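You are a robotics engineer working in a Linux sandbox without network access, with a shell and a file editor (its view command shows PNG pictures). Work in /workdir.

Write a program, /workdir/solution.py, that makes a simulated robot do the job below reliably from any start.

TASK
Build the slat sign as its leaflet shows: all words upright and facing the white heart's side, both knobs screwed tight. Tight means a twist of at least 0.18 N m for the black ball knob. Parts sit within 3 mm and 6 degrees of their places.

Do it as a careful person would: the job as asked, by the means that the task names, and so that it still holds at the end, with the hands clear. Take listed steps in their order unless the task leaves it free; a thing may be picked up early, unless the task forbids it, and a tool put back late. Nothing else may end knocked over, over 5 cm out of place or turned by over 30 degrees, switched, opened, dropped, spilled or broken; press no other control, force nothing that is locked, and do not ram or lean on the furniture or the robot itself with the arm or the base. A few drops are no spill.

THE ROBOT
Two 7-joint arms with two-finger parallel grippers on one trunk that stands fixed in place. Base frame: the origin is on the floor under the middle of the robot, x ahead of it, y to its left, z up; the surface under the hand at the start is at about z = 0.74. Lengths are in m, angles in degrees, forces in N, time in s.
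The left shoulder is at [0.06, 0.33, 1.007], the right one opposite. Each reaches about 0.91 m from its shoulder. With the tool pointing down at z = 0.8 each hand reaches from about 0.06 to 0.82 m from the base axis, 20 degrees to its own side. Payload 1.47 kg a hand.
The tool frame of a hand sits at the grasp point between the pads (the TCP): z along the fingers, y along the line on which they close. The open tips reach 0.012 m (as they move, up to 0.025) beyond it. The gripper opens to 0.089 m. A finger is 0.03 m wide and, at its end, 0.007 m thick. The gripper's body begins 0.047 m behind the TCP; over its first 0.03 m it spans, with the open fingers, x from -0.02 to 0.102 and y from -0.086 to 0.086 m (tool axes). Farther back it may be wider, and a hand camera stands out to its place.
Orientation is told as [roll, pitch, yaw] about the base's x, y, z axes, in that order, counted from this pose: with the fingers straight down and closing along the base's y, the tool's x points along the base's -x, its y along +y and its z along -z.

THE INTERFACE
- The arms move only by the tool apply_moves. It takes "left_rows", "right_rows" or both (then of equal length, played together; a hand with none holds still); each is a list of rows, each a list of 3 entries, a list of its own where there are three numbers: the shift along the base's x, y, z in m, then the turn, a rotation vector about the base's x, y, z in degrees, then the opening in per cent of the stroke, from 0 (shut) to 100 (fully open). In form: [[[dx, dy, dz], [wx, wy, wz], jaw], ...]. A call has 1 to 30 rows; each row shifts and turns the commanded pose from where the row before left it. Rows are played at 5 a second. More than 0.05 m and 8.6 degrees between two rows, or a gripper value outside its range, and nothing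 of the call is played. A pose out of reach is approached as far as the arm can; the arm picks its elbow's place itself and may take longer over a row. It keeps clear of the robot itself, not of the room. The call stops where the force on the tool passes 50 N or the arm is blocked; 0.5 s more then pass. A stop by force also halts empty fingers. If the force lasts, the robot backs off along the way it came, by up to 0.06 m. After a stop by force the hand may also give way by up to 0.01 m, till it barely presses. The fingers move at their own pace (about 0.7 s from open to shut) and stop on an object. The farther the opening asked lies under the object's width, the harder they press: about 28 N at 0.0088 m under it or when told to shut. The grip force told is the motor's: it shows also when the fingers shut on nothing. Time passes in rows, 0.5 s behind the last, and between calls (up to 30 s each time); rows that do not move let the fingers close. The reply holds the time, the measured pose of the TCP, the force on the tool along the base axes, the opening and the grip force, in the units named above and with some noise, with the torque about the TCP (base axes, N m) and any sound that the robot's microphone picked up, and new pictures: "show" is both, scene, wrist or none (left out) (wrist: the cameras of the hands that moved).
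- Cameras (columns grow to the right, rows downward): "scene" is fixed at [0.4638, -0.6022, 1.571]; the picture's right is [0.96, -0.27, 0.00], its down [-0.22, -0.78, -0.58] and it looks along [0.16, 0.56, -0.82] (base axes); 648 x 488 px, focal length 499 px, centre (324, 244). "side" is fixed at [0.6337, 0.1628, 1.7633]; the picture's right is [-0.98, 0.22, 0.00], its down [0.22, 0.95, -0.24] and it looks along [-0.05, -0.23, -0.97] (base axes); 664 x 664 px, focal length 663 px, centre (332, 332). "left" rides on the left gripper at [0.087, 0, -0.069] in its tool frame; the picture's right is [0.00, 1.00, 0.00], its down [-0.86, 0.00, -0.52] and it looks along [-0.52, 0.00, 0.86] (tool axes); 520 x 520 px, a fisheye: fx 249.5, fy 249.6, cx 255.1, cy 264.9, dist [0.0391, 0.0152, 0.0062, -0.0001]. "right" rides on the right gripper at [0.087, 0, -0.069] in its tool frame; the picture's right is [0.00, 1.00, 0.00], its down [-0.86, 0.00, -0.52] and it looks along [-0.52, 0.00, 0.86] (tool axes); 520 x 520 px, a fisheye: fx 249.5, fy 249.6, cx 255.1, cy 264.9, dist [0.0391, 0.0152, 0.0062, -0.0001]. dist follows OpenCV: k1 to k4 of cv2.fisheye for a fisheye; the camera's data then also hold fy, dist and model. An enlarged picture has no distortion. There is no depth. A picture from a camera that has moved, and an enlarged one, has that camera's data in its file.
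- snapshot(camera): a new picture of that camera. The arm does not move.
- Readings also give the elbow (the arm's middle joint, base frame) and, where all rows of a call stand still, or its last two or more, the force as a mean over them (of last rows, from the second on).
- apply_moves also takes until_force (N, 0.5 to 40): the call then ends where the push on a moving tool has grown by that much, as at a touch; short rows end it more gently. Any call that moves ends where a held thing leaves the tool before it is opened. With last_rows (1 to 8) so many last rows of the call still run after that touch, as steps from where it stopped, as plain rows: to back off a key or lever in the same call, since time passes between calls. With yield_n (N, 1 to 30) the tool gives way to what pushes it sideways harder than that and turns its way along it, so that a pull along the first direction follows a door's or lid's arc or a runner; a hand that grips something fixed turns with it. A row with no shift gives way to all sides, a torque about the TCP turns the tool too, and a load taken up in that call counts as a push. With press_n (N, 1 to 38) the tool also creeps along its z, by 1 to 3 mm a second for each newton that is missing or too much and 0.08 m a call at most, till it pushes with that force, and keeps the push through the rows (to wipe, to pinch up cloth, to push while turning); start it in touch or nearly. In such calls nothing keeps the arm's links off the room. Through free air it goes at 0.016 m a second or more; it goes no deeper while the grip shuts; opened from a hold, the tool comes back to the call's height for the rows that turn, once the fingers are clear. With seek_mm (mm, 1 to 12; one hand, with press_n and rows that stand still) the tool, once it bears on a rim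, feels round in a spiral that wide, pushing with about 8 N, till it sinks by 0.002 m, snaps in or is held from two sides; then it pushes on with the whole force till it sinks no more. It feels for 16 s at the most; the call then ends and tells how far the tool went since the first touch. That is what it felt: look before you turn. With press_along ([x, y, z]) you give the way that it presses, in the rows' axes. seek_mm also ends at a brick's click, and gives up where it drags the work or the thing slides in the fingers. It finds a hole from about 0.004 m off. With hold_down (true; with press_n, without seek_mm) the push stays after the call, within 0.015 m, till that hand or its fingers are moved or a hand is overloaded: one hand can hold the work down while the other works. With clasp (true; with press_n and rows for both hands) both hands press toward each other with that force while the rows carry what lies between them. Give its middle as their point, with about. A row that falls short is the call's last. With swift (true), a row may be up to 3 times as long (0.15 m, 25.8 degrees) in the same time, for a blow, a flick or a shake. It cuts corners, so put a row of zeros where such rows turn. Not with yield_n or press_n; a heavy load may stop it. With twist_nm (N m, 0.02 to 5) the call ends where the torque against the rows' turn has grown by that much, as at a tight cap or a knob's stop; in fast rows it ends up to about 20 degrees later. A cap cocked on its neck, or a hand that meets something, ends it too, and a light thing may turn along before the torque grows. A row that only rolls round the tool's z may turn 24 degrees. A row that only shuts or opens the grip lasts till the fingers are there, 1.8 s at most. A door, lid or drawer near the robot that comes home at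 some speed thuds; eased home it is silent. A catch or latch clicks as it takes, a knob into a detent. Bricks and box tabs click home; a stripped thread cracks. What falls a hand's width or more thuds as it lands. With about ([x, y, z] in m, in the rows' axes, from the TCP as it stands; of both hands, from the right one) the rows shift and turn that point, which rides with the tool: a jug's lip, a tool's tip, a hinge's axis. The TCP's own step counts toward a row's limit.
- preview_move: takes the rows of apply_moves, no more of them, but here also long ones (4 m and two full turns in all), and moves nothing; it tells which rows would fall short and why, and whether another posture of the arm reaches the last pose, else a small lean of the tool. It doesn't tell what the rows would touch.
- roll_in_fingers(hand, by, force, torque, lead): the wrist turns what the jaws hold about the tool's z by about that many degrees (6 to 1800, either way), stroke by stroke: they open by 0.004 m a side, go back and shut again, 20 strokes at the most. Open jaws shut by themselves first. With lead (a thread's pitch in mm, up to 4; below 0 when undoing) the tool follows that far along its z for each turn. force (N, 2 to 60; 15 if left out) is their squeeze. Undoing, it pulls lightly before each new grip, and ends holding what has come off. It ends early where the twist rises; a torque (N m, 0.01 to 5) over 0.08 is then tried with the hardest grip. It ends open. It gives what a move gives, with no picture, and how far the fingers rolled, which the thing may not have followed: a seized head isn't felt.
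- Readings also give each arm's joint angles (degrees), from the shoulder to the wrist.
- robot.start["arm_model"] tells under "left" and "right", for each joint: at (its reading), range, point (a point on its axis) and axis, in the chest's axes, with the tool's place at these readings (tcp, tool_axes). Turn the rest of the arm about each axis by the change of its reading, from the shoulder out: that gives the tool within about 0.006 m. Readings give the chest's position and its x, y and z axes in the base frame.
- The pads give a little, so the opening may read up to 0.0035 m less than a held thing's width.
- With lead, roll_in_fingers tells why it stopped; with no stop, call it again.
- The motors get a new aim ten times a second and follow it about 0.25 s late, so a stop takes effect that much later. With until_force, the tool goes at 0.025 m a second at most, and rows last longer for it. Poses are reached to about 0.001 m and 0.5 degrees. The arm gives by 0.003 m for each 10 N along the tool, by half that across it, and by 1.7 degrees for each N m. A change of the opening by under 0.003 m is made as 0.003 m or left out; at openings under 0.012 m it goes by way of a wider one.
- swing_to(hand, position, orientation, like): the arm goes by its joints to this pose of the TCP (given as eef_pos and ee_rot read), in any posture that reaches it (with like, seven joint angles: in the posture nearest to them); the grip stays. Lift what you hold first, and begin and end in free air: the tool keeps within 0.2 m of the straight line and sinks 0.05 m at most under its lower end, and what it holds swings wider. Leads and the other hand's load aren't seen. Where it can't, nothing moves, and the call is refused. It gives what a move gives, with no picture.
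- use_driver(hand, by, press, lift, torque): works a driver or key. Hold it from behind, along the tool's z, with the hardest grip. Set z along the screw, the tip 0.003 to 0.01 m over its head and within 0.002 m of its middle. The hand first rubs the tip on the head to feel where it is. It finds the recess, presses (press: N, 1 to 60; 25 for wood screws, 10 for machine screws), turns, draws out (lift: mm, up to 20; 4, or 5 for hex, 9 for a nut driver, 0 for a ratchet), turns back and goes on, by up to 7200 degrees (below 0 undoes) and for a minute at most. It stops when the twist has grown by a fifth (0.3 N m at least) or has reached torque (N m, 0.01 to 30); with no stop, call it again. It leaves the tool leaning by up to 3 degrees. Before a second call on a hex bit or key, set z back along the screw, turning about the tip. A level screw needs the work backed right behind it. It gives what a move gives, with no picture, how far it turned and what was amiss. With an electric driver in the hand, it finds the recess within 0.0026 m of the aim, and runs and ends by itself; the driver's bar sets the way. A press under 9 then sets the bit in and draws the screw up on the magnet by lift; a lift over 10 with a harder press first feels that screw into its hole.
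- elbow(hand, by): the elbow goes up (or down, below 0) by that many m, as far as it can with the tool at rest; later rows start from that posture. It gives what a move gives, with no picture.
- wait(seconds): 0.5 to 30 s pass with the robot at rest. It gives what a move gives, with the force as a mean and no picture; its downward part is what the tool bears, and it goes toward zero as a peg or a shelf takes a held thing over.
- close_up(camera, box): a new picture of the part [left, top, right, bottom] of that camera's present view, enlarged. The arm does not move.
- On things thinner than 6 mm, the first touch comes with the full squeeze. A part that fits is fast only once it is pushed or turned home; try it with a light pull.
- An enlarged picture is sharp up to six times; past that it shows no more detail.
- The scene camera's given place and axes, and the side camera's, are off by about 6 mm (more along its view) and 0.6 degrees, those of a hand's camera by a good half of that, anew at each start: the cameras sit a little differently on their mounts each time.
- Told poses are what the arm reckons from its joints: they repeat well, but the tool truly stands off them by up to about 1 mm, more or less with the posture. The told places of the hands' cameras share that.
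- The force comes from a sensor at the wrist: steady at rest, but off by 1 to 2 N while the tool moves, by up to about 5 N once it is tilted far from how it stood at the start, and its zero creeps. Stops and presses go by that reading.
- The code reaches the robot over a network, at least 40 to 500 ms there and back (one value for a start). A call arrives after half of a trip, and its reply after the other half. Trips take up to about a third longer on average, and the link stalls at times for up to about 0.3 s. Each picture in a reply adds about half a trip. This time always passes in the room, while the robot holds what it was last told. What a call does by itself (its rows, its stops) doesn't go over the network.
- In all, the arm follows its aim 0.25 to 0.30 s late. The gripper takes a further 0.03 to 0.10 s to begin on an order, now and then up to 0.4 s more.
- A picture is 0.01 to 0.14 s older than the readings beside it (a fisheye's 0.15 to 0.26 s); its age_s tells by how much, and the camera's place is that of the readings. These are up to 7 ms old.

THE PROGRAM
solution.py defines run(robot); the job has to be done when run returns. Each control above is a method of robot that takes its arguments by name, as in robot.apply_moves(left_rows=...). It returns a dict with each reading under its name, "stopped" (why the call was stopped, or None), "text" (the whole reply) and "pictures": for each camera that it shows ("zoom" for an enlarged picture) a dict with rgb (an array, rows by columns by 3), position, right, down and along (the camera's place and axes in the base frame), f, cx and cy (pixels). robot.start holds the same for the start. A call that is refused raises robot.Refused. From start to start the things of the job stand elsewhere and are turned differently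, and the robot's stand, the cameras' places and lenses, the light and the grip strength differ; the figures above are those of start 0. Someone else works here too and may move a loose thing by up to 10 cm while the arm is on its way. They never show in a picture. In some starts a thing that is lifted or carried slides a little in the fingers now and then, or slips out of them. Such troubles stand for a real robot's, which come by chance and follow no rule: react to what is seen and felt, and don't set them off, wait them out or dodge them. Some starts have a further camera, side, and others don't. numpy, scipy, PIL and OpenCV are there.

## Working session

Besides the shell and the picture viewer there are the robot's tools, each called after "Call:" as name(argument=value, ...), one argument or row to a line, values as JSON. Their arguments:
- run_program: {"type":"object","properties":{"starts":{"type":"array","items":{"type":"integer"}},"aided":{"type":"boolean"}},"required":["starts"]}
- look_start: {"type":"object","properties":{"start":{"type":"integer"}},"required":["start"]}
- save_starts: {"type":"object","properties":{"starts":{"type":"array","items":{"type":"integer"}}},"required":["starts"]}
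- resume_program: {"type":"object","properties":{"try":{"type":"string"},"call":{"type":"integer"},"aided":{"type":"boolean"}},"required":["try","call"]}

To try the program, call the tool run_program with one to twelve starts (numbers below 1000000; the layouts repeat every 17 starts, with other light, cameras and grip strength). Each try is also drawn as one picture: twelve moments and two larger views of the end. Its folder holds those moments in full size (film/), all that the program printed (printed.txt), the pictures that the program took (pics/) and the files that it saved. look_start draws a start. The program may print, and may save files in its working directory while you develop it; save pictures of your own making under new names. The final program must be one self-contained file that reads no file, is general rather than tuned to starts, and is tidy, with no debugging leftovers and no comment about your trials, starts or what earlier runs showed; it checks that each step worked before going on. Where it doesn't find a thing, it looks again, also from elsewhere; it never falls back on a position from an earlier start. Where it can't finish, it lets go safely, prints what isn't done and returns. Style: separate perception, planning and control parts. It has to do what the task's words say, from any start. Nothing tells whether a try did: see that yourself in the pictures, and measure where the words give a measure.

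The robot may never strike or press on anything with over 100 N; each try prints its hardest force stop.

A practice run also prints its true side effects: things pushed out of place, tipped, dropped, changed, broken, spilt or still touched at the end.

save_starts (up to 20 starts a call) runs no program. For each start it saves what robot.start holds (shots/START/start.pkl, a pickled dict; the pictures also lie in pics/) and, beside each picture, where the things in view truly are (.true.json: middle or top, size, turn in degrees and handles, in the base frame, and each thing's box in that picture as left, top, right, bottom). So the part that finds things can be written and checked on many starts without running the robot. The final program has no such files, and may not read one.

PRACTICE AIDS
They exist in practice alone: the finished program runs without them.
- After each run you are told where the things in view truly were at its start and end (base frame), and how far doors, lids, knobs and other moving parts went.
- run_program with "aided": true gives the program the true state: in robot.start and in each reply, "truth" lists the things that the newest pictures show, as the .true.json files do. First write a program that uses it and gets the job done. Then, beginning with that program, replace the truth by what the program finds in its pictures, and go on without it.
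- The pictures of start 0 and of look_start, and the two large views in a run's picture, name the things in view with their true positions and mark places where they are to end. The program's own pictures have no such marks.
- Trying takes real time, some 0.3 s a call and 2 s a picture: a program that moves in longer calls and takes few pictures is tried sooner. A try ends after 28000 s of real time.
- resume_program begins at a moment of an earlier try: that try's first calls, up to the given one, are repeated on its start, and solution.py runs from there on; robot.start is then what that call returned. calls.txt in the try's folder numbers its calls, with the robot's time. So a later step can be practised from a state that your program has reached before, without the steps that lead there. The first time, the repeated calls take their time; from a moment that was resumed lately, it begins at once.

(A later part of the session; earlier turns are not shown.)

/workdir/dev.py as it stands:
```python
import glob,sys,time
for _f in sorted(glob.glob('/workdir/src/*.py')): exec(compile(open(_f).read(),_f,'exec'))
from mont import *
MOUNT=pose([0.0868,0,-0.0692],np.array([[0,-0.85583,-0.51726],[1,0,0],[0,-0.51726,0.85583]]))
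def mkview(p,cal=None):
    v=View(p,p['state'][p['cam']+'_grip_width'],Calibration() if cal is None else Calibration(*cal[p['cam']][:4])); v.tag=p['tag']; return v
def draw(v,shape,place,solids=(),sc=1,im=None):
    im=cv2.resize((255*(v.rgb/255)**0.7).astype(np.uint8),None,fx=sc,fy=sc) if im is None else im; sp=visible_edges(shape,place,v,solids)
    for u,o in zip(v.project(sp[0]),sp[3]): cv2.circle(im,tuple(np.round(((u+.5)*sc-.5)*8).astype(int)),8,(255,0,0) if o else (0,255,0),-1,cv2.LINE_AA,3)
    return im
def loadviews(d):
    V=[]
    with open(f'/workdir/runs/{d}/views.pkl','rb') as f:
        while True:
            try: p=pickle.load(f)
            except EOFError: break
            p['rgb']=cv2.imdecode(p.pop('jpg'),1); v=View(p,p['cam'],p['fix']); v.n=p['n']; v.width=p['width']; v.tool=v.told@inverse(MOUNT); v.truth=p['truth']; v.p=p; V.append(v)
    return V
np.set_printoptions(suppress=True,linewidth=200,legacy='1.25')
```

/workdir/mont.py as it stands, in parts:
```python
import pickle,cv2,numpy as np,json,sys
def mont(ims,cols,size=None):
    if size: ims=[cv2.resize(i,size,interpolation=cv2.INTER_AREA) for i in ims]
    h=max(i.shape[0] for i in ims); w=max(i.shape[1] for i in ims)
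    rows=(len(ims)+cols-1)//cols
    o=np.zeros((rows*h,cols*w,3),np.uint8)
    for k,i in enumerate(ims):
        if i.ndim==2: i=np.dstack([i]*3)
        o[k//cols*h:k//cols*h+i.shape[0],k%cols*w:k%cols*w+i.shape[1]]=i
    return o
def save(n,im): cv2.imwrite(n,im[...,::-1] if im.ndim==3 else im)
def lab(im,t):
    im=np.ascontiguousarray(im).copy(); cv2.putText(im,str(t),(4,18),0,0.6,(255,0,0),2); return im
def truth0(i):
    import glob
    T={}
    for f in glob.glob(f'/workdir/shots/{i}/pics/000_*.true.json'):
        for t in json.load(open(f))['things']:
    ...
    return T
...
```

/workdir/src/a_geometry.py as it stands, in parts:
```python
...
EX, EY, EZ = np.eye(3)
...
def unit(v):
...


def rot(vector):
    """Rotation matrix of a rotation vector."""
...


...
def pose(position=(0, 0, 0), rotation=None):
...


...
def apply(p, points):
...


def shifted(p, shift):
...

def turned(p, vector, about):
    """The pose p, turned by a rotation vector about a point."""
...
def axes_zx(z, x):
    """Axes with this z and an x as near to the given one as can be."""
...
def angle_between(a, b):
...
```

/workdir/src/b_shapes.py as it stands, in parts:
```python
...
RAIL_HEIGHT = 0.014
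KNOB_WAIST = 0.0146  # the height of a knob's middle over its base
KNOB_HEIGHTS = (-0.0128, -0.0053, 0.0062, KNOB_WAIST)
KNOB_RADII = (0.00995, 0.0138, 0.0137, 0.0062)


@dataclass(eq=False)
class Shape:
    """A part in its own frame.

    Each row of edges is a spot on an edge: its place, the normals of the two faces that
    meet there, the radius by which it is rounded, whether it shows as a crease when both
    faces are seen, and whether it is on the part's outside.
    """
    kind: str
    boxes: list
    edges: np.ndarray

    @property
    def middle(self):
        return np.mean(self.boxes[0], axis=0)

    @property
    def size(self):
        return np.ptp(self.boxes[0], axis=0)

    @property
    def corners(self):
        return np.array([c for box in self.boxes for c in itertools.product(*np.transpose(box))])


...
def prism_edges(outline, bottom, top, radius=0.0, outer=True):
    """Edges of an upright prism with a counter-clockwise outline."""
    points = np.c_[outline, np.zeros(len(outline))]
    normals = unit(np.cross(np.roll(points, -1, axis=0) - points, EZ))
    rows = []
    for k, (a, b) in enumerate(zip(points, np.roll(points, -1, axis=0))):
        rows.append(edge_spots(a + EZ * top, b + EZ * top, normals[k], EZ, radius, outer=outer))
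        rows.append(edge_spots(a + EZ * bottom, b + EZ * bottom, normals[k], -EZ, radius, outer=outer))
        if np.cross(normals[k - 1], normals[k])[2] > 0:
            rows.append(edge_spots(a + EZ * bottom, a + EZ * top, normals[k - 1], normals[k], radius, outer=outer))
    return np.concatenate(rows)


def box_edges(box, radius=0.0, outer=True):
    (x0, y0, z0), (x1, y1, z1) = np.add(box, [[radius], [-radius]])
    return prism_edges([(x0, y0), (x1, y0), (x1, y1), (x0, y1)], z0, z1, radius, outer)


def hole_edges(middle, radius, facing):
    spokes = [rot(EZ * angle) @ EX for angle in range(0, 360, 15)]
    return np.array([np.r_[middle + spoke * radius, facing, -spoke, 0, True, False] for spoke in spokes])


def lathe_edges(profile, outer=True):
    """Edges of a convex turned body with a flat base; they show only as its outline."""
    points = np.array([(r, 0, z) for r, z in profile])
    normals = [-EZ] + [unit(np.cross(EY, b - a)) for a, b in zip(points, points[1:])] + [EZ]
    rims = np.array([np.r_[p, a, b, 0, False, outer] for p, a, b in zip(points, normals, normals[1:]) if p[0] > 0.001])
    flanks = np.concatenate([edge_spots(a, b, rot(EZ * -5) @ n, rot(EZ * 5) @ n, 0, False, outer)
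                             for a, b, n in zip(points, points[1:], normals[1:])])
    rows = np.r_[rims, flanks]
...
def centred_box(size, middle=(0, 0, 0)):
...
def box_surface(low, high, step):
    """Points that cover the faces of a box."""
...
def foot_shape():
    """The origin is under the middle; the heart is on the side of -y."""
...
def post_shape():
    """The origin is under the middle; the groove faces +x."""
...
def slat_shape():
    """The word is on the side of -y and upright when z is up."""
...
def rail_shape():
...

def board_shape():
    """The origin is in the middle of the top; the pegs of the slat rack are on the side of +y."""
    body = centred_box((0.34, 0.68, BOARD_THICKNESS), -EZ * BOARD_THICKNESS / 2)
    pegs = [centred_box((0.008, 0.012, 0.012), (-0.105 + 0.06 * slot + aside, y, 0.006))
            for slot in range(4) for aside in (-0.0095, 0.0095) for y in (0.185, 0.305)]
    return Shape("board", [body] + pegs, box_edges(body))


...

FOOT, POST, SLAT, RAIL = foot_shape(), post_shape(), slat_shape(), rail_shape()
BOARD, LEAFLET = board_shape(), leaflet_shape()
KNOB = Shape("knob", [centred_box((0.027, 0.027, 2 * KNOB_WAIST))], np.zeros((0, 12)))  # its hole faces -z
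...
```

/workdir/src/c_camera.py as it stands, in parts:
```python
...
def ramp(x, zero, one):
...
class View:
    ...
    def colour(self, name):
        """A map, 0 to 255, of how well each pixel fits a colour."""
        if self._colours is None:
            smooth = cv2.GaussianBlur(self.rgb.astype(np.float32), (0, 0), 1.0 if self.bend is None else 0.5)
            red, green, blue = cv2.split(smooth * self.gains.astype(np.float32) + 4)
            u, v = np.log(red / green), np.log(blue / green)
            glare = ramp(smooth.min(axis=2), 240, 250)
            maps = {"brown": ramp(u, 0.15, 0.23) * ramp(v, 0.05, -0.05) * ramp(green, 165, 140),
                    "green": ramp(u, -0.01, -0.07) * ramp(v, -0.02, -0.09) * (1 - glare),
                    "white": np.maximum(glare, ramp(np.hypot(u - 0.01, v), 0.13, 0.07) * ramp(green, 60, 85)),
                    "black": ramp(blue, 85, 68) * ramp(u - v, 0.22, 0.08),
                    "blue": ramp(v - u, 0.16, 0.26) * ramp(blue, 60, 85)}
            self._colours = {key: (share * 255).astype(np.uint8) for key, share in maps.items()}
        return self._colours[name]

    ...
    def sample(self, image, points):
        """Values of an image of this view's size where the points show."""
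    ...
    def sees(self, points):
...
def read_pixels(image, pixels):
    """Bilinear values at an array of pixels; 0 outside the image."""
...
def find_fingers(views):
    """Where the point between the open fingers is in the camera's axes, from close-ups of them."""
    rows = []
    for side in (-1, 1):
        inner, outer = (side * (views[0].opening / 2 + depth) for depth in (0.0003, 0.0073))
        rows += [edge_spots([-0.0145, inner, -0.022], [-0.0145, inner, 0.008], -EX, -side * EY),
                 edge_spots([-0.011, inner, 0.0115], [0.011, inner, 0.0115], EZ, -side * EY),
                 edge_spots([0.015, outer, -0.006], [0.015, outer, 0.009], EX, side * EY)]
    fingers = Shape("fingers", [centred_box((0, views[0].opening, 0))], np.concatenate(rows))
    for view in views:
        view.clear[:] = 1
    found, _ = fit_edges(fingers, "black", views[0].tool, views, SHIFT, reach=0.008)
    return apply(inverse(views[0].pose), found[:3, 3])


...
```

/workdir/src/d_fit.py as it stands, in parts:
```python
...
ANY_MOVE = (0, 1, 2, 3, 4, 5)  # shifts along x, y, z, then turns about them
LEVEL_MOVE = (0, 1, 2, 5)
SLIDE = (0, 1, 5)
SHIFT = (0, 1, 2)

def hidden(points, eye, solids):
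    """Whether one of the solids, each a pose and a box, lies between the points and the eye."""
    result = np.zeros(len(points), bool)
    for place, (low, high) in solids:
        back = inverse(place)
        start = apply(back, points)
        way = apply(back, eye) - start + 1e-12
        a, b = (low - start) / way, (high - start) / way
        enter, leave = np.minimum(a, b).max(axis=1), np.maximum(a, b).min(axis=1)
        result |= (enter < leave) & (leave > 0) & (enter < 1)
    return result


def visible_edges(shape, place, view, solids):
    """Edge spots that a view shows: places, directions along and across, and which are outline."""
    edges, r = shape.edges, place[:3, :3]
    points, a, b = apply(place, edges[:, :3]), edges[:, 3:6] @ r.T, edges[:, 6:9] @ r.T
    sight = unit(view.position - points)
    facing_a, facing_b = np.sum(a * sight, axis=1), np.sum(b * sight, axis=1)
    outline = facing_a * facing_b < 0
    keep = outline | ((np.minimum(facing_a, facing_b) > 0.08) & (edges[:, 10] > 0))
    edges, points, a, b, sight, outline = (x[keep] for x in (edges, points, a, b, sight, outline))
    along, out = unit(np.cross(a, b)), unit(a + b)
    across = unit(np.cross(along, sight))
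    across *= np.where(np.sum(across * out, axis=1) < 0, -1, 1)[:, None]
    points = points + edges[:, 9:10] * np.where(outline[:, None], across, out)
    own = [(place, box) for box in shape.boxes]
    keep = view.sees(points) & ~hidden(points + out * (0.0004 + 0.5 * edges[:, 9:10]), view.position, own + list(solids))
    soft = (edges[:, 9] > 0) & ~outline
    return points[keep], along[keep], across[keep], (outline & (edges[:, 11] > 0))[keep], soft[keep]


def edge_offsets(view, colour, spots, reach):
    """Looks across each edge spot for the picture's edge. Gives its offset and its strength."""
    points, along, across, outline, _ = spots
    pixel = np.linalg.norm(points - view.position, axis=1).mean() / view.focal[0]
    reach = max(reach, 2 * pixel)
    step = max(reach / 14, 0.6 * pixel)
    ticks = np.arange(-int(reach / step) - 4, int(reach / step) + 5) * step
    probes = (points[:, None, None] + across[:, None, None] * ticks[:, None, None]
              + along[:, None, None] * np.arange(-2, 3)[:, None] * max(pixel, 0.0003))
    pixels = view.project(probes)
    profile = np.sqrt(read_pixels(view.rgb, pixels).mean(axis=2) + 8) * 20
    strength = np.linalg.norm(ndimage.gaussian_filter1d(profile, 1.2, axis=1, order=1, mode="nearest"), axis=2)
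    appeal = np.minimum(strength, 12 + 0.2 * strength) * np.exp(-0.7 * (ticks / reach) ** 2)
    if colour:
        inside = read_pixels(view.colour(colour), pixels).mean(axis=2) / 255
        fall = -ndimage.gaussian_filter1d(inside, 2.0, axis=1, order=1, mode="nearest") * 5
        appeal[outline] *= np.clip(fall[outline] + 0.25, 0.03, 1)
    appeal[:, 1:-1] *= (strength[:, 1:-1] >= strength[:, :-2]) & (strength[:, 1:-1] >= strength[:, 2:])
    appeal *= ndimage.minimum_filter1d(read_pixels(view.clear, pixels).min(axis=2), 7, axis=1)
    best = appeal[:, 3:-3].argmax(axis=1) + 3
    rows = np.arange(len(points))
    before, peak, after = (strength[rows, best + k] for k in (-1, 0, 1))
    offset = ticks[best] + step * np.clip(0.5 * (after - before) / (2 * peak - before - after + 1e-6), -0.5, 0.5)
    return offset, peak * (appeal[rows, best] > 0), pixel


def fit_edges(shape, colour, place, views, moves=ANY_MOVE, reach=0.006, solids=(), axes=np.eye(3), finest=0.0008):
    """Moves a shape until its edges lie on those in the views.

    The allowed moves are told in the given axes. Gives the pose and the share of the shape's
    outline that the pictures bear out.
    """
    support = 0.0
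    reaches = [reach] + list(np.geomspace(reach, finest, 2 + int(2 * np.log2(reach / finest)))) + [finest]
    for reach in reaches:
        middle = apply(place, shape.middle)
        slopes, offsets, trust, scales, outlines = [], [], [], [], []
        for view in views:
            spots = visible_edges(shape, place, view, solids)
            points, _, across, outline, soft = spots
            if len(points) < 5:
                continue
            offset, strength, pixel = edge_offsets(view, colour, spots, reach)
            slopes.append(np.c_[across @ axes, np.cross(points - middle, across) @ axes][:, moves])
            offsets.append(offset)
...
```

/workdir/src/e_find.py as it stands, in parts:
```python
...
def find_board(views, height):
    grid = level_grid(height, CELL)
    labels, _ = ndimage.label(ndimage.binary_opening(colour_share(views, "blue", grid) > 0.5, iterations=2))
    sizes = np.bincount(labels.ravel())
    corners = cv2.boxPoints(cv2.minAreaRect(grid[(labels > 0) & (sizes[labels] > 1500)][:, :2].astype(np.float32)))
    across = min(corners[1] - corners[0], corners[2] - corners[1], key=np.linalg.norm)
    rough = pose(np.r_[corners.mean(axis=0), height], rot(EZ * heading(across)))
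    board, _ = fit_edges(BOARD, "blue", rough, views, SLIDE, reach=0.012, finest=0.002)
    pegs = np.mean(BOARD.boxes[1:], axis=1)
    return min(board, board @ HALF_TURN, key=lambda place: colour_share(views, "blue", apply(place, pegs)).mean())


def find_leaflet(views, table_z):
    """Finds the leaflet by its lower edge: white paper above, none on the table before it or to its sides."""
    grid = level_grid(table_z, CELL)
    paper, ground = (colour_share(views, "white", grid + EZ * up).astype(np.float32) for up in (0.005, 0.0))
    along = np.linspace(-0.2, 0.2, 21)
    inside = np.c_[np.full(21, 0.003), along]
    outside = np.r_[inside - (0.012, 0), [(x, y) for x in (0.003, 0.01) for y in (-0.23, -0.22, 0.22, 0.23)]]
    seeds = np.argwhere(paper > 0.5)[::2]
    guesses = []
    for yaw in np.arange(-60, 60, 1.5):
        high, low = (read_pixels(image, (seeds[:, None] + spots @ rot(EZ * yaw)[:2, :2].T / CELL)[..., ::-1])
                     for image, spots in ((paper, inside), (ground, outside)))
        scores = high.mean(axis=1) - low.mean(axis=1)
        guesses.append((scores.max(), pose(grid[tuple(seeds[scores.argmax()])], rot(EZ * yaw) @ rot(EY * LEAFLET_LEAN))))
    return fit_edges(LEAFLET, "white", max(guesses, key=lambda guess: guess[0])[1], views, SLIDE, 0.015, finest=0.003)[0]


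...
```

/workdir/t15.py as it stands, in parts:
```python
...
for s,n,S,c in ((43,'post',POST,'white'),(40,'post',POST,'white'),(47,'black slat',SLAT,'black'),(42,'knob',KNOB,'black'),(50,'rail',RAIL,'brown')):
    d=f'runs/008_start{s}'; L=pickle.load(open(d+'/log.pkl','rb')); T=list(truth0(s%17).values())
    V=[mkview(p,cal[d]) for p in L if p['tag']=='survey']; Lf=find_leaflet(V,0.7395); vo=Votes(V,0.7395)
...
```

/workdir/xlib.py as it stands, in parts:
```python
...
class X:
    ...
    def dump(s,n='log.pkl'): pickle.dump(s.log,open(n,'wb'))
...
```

View /workdir/v/a.png

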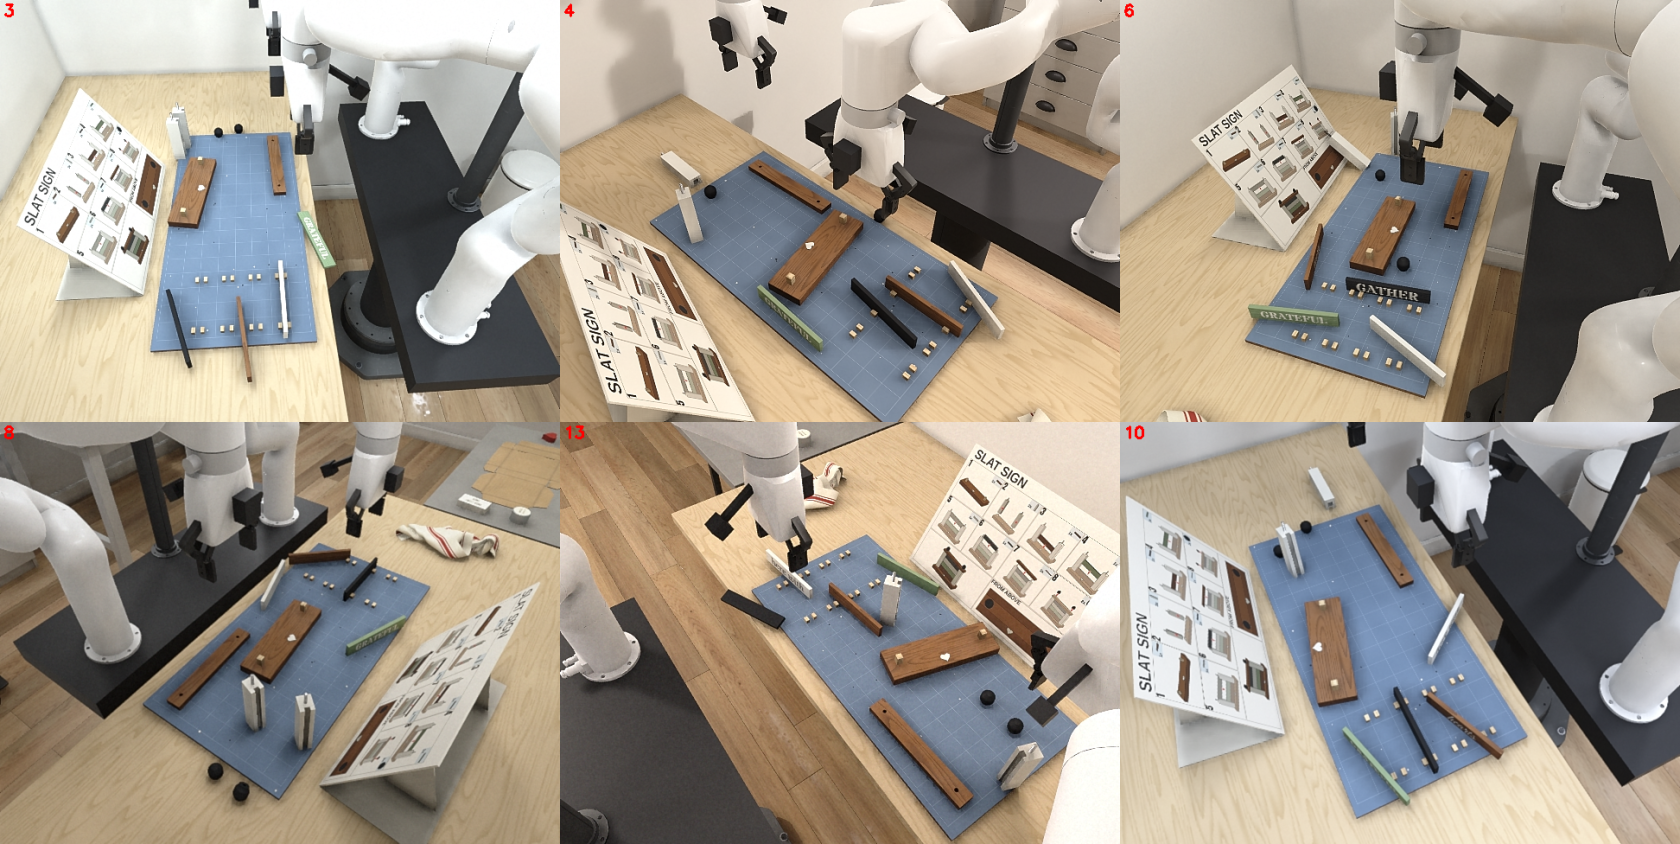

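```bash
cd /workdir && cat > t17.py <<'E'
from dev import *
cal=pickle.load(open('cal.pkl','rb')); K=[];P=[]
for d in cal:
    L=pickle.load(open(d+'/log.pkl','rb')); T=truth0(int(d[-2:])%17)
    for key in sorted(set(p['tag'] for p in L if isinstance(p['tag'],tuple))):
        t=min((t for t in T.values() if t['name']==key[0]),key=lambda t:np.linalg.norm(np.subtract(t['centre'],key[1])))
        ims=[p['rgb'] for p in L if p['tag']==key]
        if 'knob' in key[0] and (t['tilt'] or len(K)<4): K+=[lab(cv2.resize((255*np.clip(i[150:370,150:370]/130,0,1)**0.7).astype(np.uint8),(260,260)),t['tilt']) for i in ims]
        if 'post' in key[0] and (t['tilt'] or len(P)<4 or (len(P)==10)): P+=[lab(cv2.resize(i[40:480,40:480],(260,260),interpolation=cv2.INTER_AREA),t['tilt']) for i in ims]
save('v/a.png',mont(K+P,6))
E
python3 t17.py
```

```text
(no output)
```

View /workdir/v/a.png

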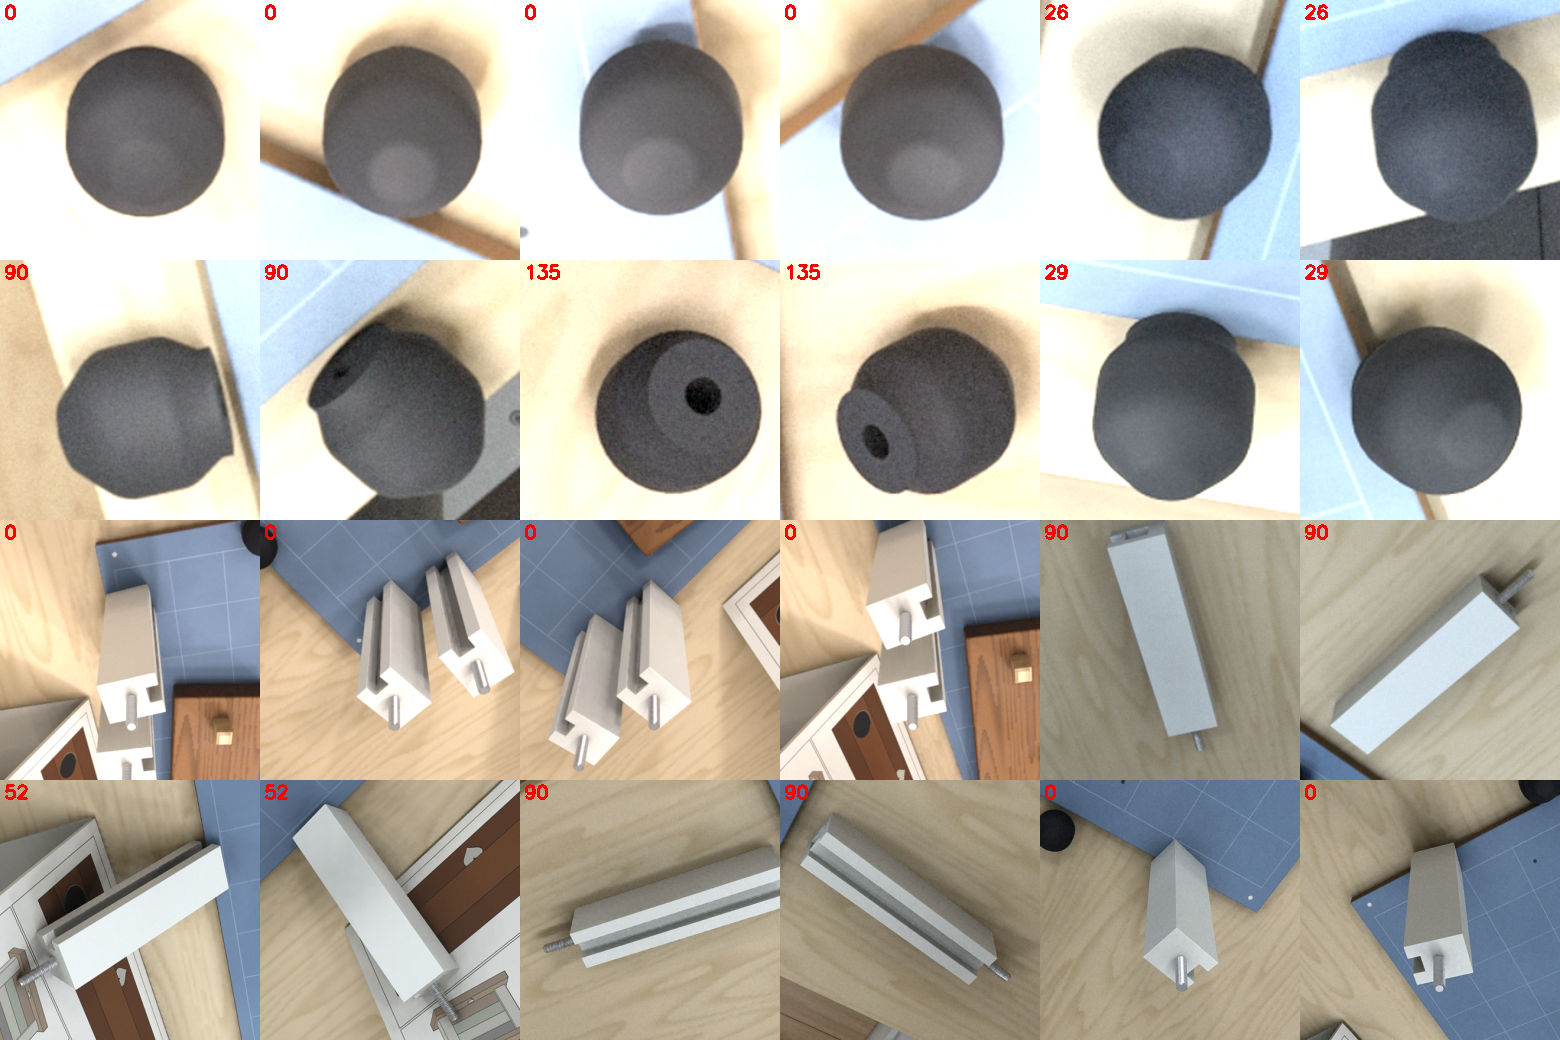

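```bash
cd /workdir && python3 - <<'E'
import re
s=open('src/b_shapes.py').read()
s=s.replace('''KNOB_HEIGHTS = (-0.0128, -0.0053, 0.0062, KNOB_WAIST)
KNOB_RADII = (0.00995, 0.0138, 0.0137, 0.0062)
''','')
s=s.replace('''    faces are seen, and whether it is on the part's outside.
    """
    kind: str
    boxes: list
    edges: np.ndarray
''','''    faces are seen, and whether it is on the part's outside. A round part has points all
    over its skin instead.
    """
    kind: str
    boxes: list
    edges: np.ndarray = None
    skin: np.ndarray = None
''')
s=s.replace('''def board_shape():''','''def knob_shape():
    """The hole faces -z."""
    heights, radii = (-KNOB_WAIST, -0.0128, -0.0053, 0.0062, KNOB_WAIST), (0.00995, 0.00995, 0.0138, 0.0137, 0.0062)
    z = np.interp(np.linspace(0, 4, 25), range(5), heights)
    profile = np.c_[np.interp(z, heights, radii), 0 * z, z]
    skin = np.concatenate([profile @ rot(EZ * angle) for angle in range(0, 360, 5)])
    return Shape("knob", [centred_box((0.027, 0.027, 2 * KNOB_WAIST))], skin=skin)


def board_shape():''')
s=s.replace('''FOOT, POST, SLAT, RAIL = foot_shape(), post_shape(), slat_shape(), rail_shape()''','''FOOT, POST, SLAT, RAIL, KNOB = foot_shape(), post_shape(), slat_shape(), rail_shape(), knob_shape()''')
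s=re.sub(r'KNOB = Shape.*\n','',s)
open('src/b_shapes.py','w').write(s)

s=open('src/d_fit.py').read()
s=s.replace('''def hidden(''','''@dataclass
class Fit:
    pose: np.ndarray
    outline: float = 0.0  # the share of the shape's outline that the pictures bear out
    detail: float = 0.0  # how closely they bear out all of its sharp edges, 0 to 1
    fill: float = 0.0  # the share of it that shows its colour

    @property
    def quality(self):
        return self.outline * min(self.fill / 0.8, 1.0)


def hidden(''',1)
s=s.replace('''def visible_edges(shape, place, view, solids):
    """Edge spots that a view shows: places, directions along and across, and which are outline."""
''','''def round_outline(shape, place, view, solids):
    points = apply(place, shape.skin)
    sight = axes_zx(place[:3, 3] - view.position, view.pose[:3, 0])
    x, y, depth = ((points - view.position) @ sight).T
    sectors = np.degrees(np.arctan2(y, x)) // 7.5
    order = np.lexsort((-np.hypot(x, y) / depth, sectors))
    points = points[order[np.unique(sectors[order], return_index=True)[1]]]
    across = unit(np.cross(np.roll(points, -1, axis=0) - np.roll(points, 1, axis=0), points - view.position))
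    keep = view.sees(points) & ~hidden(points, view.position, solids)
    return points[keep], np.cross(sight[:, 2], across)[keep], across[keep], keep[keep], ~keep[keep]


def visible_edges(shape, place, view, solids):
    """Edge spots that a view shows: places, directions along and across, which are outline, which soft."""
    if shape.skin is not None:
        return round_outline(shape, place, view, solids)
''')
s=s.replace('''def fit_edges(''','''def colour_fill(shape, colour, place, views, solids):
    """The share of a shape that shows its colour in the views, and the share of it that they see."""
    inset = 0.007 if shape is KNOB else 0.002
    points = apply(place, box_surface(shape.boxes[0][0] + inset, shape.boxes[0][1] - inset, shape.size.max() / 12))
    seen = [view.sees(points) & ~hidden(points, view.position, solids) for view in views]
    shown = np.concatenate([view.sample(view.colour(colour), points[mask]) for view, mask in zip(views, seen)])
    return shown.sum() / 255 / max(len(shown), 1), np.mean(seen)


def fit_edges(''',1)
s=s.replace('''    """Moves a shape until its edges lie on those in the views.

    The allowed moves are told in the given axes. Gives the pose and the share of the shape's
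    outline that the pictures bear out.
    """
    support = 0.0
''','''    """Moves a shape until its edges lie on those in the views. The allowed moves are told in the given axes."""
''')
i=s.index('        slopes, offsets, trust, scales, outlines = [], [], [], [], []')
s=s[:i]+'''        rows = []
        for view in views:
            spots = visible_edges(shape, place, view, solids)
            points, _, across, outline, soft = spots
            if len(points) >= 5:
                offset, strength, pixel = edge_offsets(view, colour, spots, reach)
                rows.append((np.c_[across @ axes, np.cross(points - middle, across) @ axes][:, moves], offset,
                             strength, np.full(len(points), max(reach / 3, 0.6 * pixel)), outline, soft))
        if not rows:
            return Fit(place)
        slopes, offsets, strengths, scales, outline, soft = map(np.concatenate, zip(*rows))
        trust = np.clip((strengths - 1.2) / 4, 0, 1) * np.where(soft, 0.2, 1)
        stiffness = np.diag(np.r_[[1.0] * 3, [shape.size.max() ** 2 / 16] * 3][list(moves)]) / reach ** 2
        change = np.zeros(len(moves))
        for widen in (3, 2, 1, 1, 1):
            weights = trust / (scales ** 2 + (offsets - slopes @ change) ** 2 / widen ** 2)
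            change = np.linalg.solve((slopes.T * weights) @ slopes + stiffness, (slopes.T * weights) @ offsets)
        full = np.zeros(6)
        full[list(moves)] = change
        place = shifted(turned(place, axes @ np.degrees(full[3:]), middle), axes @ full[:3])
    misses = np.where(trust > 0.15, np.abs(offsets - slopes @ change) / scales, np.inf)
    return Fit(place, np.sum(misses[outline] < 2) / (outline.sum() + 3), np.mean(1 / (1 + misses[~soft] ** 2)),
               colour_fill(shape, colour, place, views, solids)[0])


'''
s=s.replace('''    if colour:
        inside = read_pixels(view.colour(colour), pixels).mean(axis=2) / 255
        fall = -ndimage.gaussian_filter1d(inside, 2.0, axis=1, order=1, mode="nearest") * 5
        appeal[outline] *= np.clip(fall[outline] + 0.25, 0.03, 1)
''','''    inside = read_pixels(view.colour(colour), pixels).mean(axis=2) / 255
    fall = -ndimage.gaussian_filter1d(inside, 2.0, axis=1, order=1, mode="nearest") * 5
    appeal[outline] *= np.clip(fall[outline] + 0.25, 0.03, 1)
''')
open('src/d_fit.py','w').write(s)

s=open('src/c_camera.py').read()
s=s.replace('''    found, _ = fit_edges(fingers, "black", views[0].tool, views, SHIFT, reach=0.008)
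''','''    found = fit_edges(fingers, "black", views[0].tool, views, SHIFT, reach=0.008).pose
''').replace('centred_box((0, views[0].opening, 0))','centred_box((0.005, views[0].opening - 0.02, 0.005))')
s=s.replace('''"black": ramp(blue, 85, 68) * ramp(u - v, 0.22, 0.08),''','''"black": ramp(blue, 85, 68) * ramp(u - v, 0.22, 0.08) * ramp(v, -0.14, -0.06),''')
open('src/c_camera.py','w').write(s)

s=open('src/e_find.py').read()
s=s.replace('board, _ = fit_edges(BOARD, "blue", rough, views, SLIDE, reach=0.012, finest=0.002)','board = fit_edges(BOARD, "blue", rough, views, SLIDE, reach=0.012, finest=0.002).pose')
s=s.replace('''    return fit_edges(LEAFLET, "white", max(guesses, key=lambda guess: guess[0])[1], views, SLIDE, 0.015, finest=0.003)[0]''','''    rough = max(guesses, key=lambda guess: guess[0])[1]
    return fit_edges(LEAFLET, "white", rough, views, SLIDE, reach=0.015, finest=0.003).pose''')
open('src/e_find.py','w').write(s)
E
cat > t18.py <<'E'
from dev import *
cal=pickle.load(open('cal.pkl','rb'))
for d in cal:
    L=pickle.load(open(d+'/log.pkl','rb')); T=truth0(int(d[-2:])%17)
    for key in sorted(set(p['tag'] for p in L if isinstance(p['tag'],tuple) and 'knob' in p['tag'][0])):
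        t=min((t for t in T.values() if t['name']==key[0]),key=lambda t:np.linalg.norm(np.subtract(t['centre'],key[1])))
        V=[mkview(p,cal[d]) for p in L if p['tag']==key]; t0=time.time()
        c=fit_edges(KNOB,'black',pose(t['centre']),V,SHIFT,0.004,finest=0.002).pose[:3,3]
        F=[fit_edges(KNOB,'black',pose(c,rot(EZ*a)@rot(EY*tl)),V,ANY_MOVE,0.002) for tl in (0,35,90,135,180) for a in range(0,360 if tl%180 else 1,60)]
        F.sort(key=lambda f:-f.detail)
        print(d[-2:],t['tilt'],[(round(f.detail,3),round(angle_between(f.pose[:3,2],EZ))) for f in F[:1]+[f for f in F if angle_between(f.pose[:3,2],F[0].pose[:3,2])>20][:3]],round(F[0].outline,2),round(F[0].fill,2),((F[0].pose[:3,3]-t['centre'])*1000).round(1),round(time.time()-t0,1))
E
python3 t18.py
```

```text
37 0 [(0.82, 2), (0.732, 176), (0.645, 52), (0.587, 130)] 0.96 1.0 [ 0.1  0.1 -0.8] 0.4
37 0 [(0.705, 2), (0.581, 52), (0.576, 177), (0.575, 131)] 0.96 1.0 [ 0.   0.1 -0.5] 0.4
38 26 [(0.706, 24), (0.584, 133), (0.576, 45), (0.526, 156)] 0.95 1.0 [-0.3 -0.5 -1.7] 0.4
38 0 [(0.791, 2), (0.672, 176), (0.653, 49), (0.639, 134)] 0.97 1.0 [-1.   0.6 -2.5] 0.4
39 90 [(0.707, 88), (0.557, 47), (0.519, 32), (0.509, 95)] 0.94 1.0 [ 1.2  0.  -0.8] 0.4
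39 0 [(0.796, 2), (0.632, 179), (0.62, 51), (0.586, 129)] 0.92 1.0 [-0.1  0.2 -1.7] 0.4
40 0 [(0.847, 2), (0.691, 178), (0.681, 54), (0.595, 54)] 0.97 1.0 [ 0.2 -0.3 -1.9] 0.4
40 0 [(0.821, 2), (0.695, 178), (0.629, 54), (0.592, 54)] 0.97 1.0 [ 0.   0.2 -1.2] 0.4
41 0 [(0.826, 2), (0.715, 177), (0.575, 55), (0.571, 131)] 0.97 1.0 [ 0.1 -1.4 -1.3] 0.4
41 0 [(0.795, 2), (0.688, 178), (0.617, 128), (0.605, 52)] 0.92 0.99 [ 0.5 -1.2 -1.5] 0.4
42 0 [(0.725, 2), (0.62, 177), (0.594, 132), (0.583, 130)] 0.97 0.99 [-0.3  0.3 -0.9] 0.4
42 135 [(0.687, 38), (0.671, 24), (0.59, 158), (0.567, 142)] 0.78 1.0 [-0.3  1.9  3.5] 0.4
43 0 [(0.759, 2), (0.629, 176), (0.564, 130), (0.537, 49)] 0.85 0.8 [-0.1 -0.6 -1. ] 0.4
43 0 [(0.702, 3), (0.671, 51), (0.645, 48), (0.591, 131)] 0.96 1.0 [-0.  -0.4 -0.7] 0.4
45 0 [(0.792, 2), (0.683, 177), (0.608, 52), (0.582, 130)] 0.97 1.0 [ 0.3 -0.1 -1.2] 0.4
45 0 [(0.82, 2), (0.709, 177), (0.562, 132), (0.461, 132)] 0.96 1.0 [ 0.4 -0.2 -1. ] 0.4
47 0 [(0.809, 2), (0.659, 176), (0.617, 52), (0.609, 51)] 0.96 1.0 [-0.5  0.5 -1.8] 0.4
47 0 [(0.782, 2), (0.642, 176), (0.633, 51), (0.585, 51)] 0.97 1.0 [-0.6  0.7 -2.2] 0.4
48 0 [(0.835, 2), (0.706, 178), (0.613, 53), (0.595, 53)] 0.97 1.0 [ 0.4 -0.  -1.1] 0.3
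48 0 [(0.818, 1), (0.633, 177), (0.568, 129), (0.496, 21)] 0.92 1.0 [ 0.9 -0.5 -1.6] 0.3
49 29 [(0.763, 26), (0.566, 134), (0.505, 112), (0.484, 161)] 0.95 1.0 [-0.6  0.6 -1. ] 0.3
49 0 [(0.727, 3), (0.6, 51), (0.587, 177), (0.58, 129)] 0.93 1.0 [-0.6  0.6 -1. ] 0.3
50 0 [(0.65, 3), (0.615, 50), (0.607, 176), (0.582, 129)] 0.81 1.0 [ 0.5 -0.5  0.1] 0.3
50 0 [(0.731, 2), (0.617, 48), (0.602, 178), (0.561, 129)] 0.97 1.0 [ 0.2 -0.3  0.3] 0.3
```

```bash
cd /workdir && cat > t19.py <<'E'
from dev import *
from scipy.optimize import minimize
cal=pickle.load(open('cal.pkl','rb')); I=[]
for d in cal:
    L=pickle.load(open(d+'/log.pkl','rb')); T=truth0(int(d[-2:])%17)
    for key in sorted(set(p['tag'] for p in L if isinstance(p['tag'],tuple) and 'knob' in p['tag'][0])):
        t=min((t for t in T.values() if t['name']==key[0]),key=lambda t:np.linalg.norm(np.subtract(t['centre'],key[1])))
        VV=[mkview(p,cal[d]) for p in L if p['tag']==key]
        for V in ([VV] if t['tilt']!=135 else [VV[:1],VV[1:]]):
            c=fit_edges(KNOB,'black',pose(t['centre']),V,SHIFT,0.004,finest=0.002).pose[:3,3]
            F=[fit_edges(KNOB,'black',pose(c,rot(EZ*a)@rot(EY*t['tilt'])),V,ANY_MOVE,0.002) for a in range(0,360 if t['tilt'] else 1,30)]
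            F.sort(key=lambda f:-f.detail); I.append((F[0].pose,V,t['tilt']))
            if t['tilt']==135: print([(round(f.detail,2),f.pose[:3,2].round(2),f.pose[:3,3].round(4)) for f in F[:2]])
def skin(q):
    q=np.array(q)/1000; h=q[0]; heights=(-h,q[1],q[2],q[3],h); radii=q[4:]
    z = np.interp(np.linspace(0, 4, 25), range(5), heights); profile = np.c_[np.interp(z, heights, radii), 0 * z, z]
    return np.concatenate([profile @ rot(EZ * angle) for angle in range(0, 360, 5)])
def f(q,pr=0):
    KNOB.skin=skin(q); F=[fit_edges(KNOB,'black',P,V,ANY_MOVE,0.0012) for P,V,t in I]
    if pr: print([(round(x.detail,2),round(angle_between(x.pose[:3,2],EZ))) for x in F])
    return -np.average([x.detail for x in F],weights=[4 if i[2] else 1 for i in I])
q=np.array([15,-12,-5.3,6.2,10,9.5,13.8,13.8,5.5]); print(f(q,1))
r=minimize(f,q,method='Nelder-Mead',options=dict(maxfev=450,initial_simplex=np.r_[[q],q+np.eye(9)*0.4])); print(r.x.round(2),f(r.x,1))
E
time python3 t19.py
```

```text
[(0.93, array([ 0.  , -0.7 , -0.72]), array([ 0.527 , -0.4404,  0.7527])), (0.92, array([ 0.01, -0.7 , -0.71]), array([ 0.5271, -0.4406,  0.7523]))]
[(0.82, array([-0.14, -0.56, -0.82]), array([ 0.5263, -0.4399,  0.7562])), (0.82, array([-0.14, -0.56, -0.81]), array([ 0.526 , -0.4399,  0.7556]))]
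[(0.73, 3), (0.64, 3), (0.63, 24), (0.7, 2), (0.61, 86), (0.76, 3), (0.79, 2), (0.75, 3), (0.76, 2), (0.73, 3), (0.65, 4), (0.96, 138), (0.82, 147), (0.7, 3), (0.64, 3), (0.73, 3), (0.77, 3), (0.72, 3), (0.7, 3), (0.75, 3), (0.78, 3), (0.7, 25), (0.71, 4), (0.59, 3), (0.69, 3)]
-0.7307389289519343
[(0.88, 1), (0.74, 2), (0.8, 27), (0.87, 1), (0.77, 91), (0.82, 0), (0.85, 0), (0.88, 1), (0.87, 1), (0.82, 1), (0.77, 2), (0.95, 137), (0.81, 142), (0.79, 1), (0.74, 2), (0.84, 1), (0.88, 1), (0.87, 1), (0.83, 1), (0.89, 1), (0.85, 0), (0.74, 27), (0.75, 1), (0.65, 3), (0.8, 1)]
[ 14.29 -12.31  -5.36   5.77   9.93   9.97  13.86  13.7    6.31] -0.8182446572888011
real	2m25.193s
user	2m23.453s
sys	0m0.178s
```

```bash
cd /workdir && python3 - <<'E'
s=open('src/b_shapes.py').read()
s=s.replace('KNOB_WAIST = 0.0146','KNOB_WAIST = 0.0143').replace('(-KNOB_WAIST, -0.0128, -0.0053, 0.0062, KNOB_WAIST), (0.00995, 0.00995, 0.0138, 0.0137, 0.0062)','(-KNOB_WAIST, -0.0123, -0.0054, 0.0058, KNOB_WAIST), (0.00995, 0.00995, 0.01385, 0.0137, 0.0063)')
open('src/b_shapes.py','w').write(s)
E
cat > t20.py <<'E'
from dev import *
cal=pickle.load(open('cal.pkl','rb')); W={c:[] for c in PART_COLOURS}; H=[]
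x,z=np.meshgrid(np.arange(-0.085,0.085,0.0005)+0.00025,-np.arange(-0.016,0.016,0.0005)-0.00025); G=np.dstack([x,0*x-0.0045,z])
x,y=np.meshgrid(np.arange(-0.04,0.04,0.0005)+0.00025,-np.arange(-0.04,0.04,0.0005)-0.00025); G2=np.dstack([x,y,0*x+0.022])
for d in cal:
    L=pickle.load(open(d+'/log.pkl','rb')); T=truth0(int(d[-2:])%17)
    for key in sorted(set(p['tag'] for p in L if isinstance(p['tag'],tuple))):
        t=min((t for t in T.values() if t['name']==key[0]),key=lambda t:np.linalg.norm(np.subtract(t['centre'],key[1])))
        if t['tilt'] or not('slat' in key[0] or 'foot' in key[0]): continue
        V=[mkview(p,cal[d]) for p in L if p['tag']==key]; c=key[0].split()[0]
        if 'foot' in key[0]:
            f=fit_edges(FOOT,'brown',pose(np.array(t['centre'])-EZ*.022,rot(EZ*t['yaw'])),V,LEVEL_MOVE,0.003); H+=[v.sample(v.rgb,apply(f.pose,G2))*v.gains for v in V]; continue
        f=fit_edges(SLAT,c,pose(t['centre'],rot(EZ*t['yaw'])),V,LEVEL_MOVE,0.003)
        for v in V:
            if -unit(v.position-f.pose[:3,3])@f.pose[:3,1]>0.3: W[c].append(v.sample(v.rgb,apply(f.pose,G))*v.gains)
M={c:np.median(w,0) for c,w in W.items()}; print({c:len(w) for c,w in W.items()}); pickle.dump(M,open('words.pkl','wb'))
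save('v/a.png',mont([cv2.resize(np.concatenate(list(M.values())).clip(0,255).astype(np.uint8),None,fx=2,fy=2),cv2.resize(np.median(H,0).astype(np.uint8),None,fx=3,fy=3)],2))
for c,m in M.items():
    g=m.mean(2); g=np.abs(g-np.median(g))[8:56,10:330]; g=cv2.resize(g,(80,12),interpolation=cv2.INTER_AREA); g/=g.max()
    print('\n'.join(''.join('#' if v>0.33 else '.' for v in r) for r in g))
E
python3 t20.py
```

```text
{'brown': 12, 'green': 7, 'white': 12, 'black': 10}
.............................#..................................................
............................##..................................................
...........................##.....................#.............................
...........................##...............#....##.............................
..........................##................#...####.##.........................
..........................##.#...###..###...###.##...#..........................
.........................##.##..##.#.##.##.#.##.#...##..........................
.........................##.##.##.#.##..#....#..#....#..........................
........................##..#..##...#..##...##.##..#.##.........................
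........................##.##.##...##..#....##.#..##.##.........................
........................#..#...#...##..#....#..#..##.##.........................
.......................#...##..##...#..##...##..#..###..........................
................................................................................
............................#.....................................#.............
..........##.##..###.###...###...#####.#####.###.###.###.###..##.####...........
.........##...#...##..##....##...#..##.##.##...#..##...#.##....#..##............
........###...#...##..##...####.....##....##......##...#.##....#..##............
........###.......##.##....#.##.....##....####....##.##..##....#..##............
........###..###..####.....#.##.....##....####....##.##..##....#..##............
........###..###..##.##...#.#.##....##....##...#..##.....##....#..##...#........
.........##..###..##.##...#...##....##....##...#..##.....###...#..##..##........
..........##.##...##..##.##...###..###....##..##..##......##..#...##..##........
................................................................................
................................................................................
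..........#......................................................#..............
.........##............................................##.......##..............
..........#.................................................#...##..............
.........##................................................##...##..............
.........##.###....###..###.##..####......##...#..##..##..#####.##.###..........
.........###..#...#..##..###.#.##..##....#.#...#...#.#.#...##...###.##..........
.........##...#..##..##..##....#...#.......#...#...#...#...#....##..##..........
.........##..##..####....##....####........#...#...#..##...#....##..##..........
.........##..##..##......##....#..........##..##...#..##...#....##..##..........
.........##..##..##...#..##....#....#.....##..##..##..##...#....#...##..........
.........#...###.##..##..##....##.##......##.###.##...###..###..#...###.........
.........#....#...###....#......###........##..###.....#....##..#....#..........
............#.#.......###....##..##.##.####..#####.###..###..####.##............
..........###.###....####....######.#######...###..####.####..###.####..........
.........###...##.....###....##.###..##.###...###...###...##..###..###..........
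.........###....#......###...#..###..##.###...###...###...##..###..###..........
.........###....#.....####......###.....###...###...###.......###..###..........
........####.........##.###.....###.....#####.###...######....###.###...........
........####..####...#..###.....###.....###.#.###...######....######............
........####..####...#.####.....###.....###...###...###.......###.###...........
.........###...###..##.#.###....###.....###...###...###....#..###.###...........
.........###...###..#....###....###.....###...###...###...##..###..###..........
..........###.###..##....####...###.....###...###...###..###..###..####.........
...........##.##...###...####..#####...####..#####.###..####..####..##..........
```

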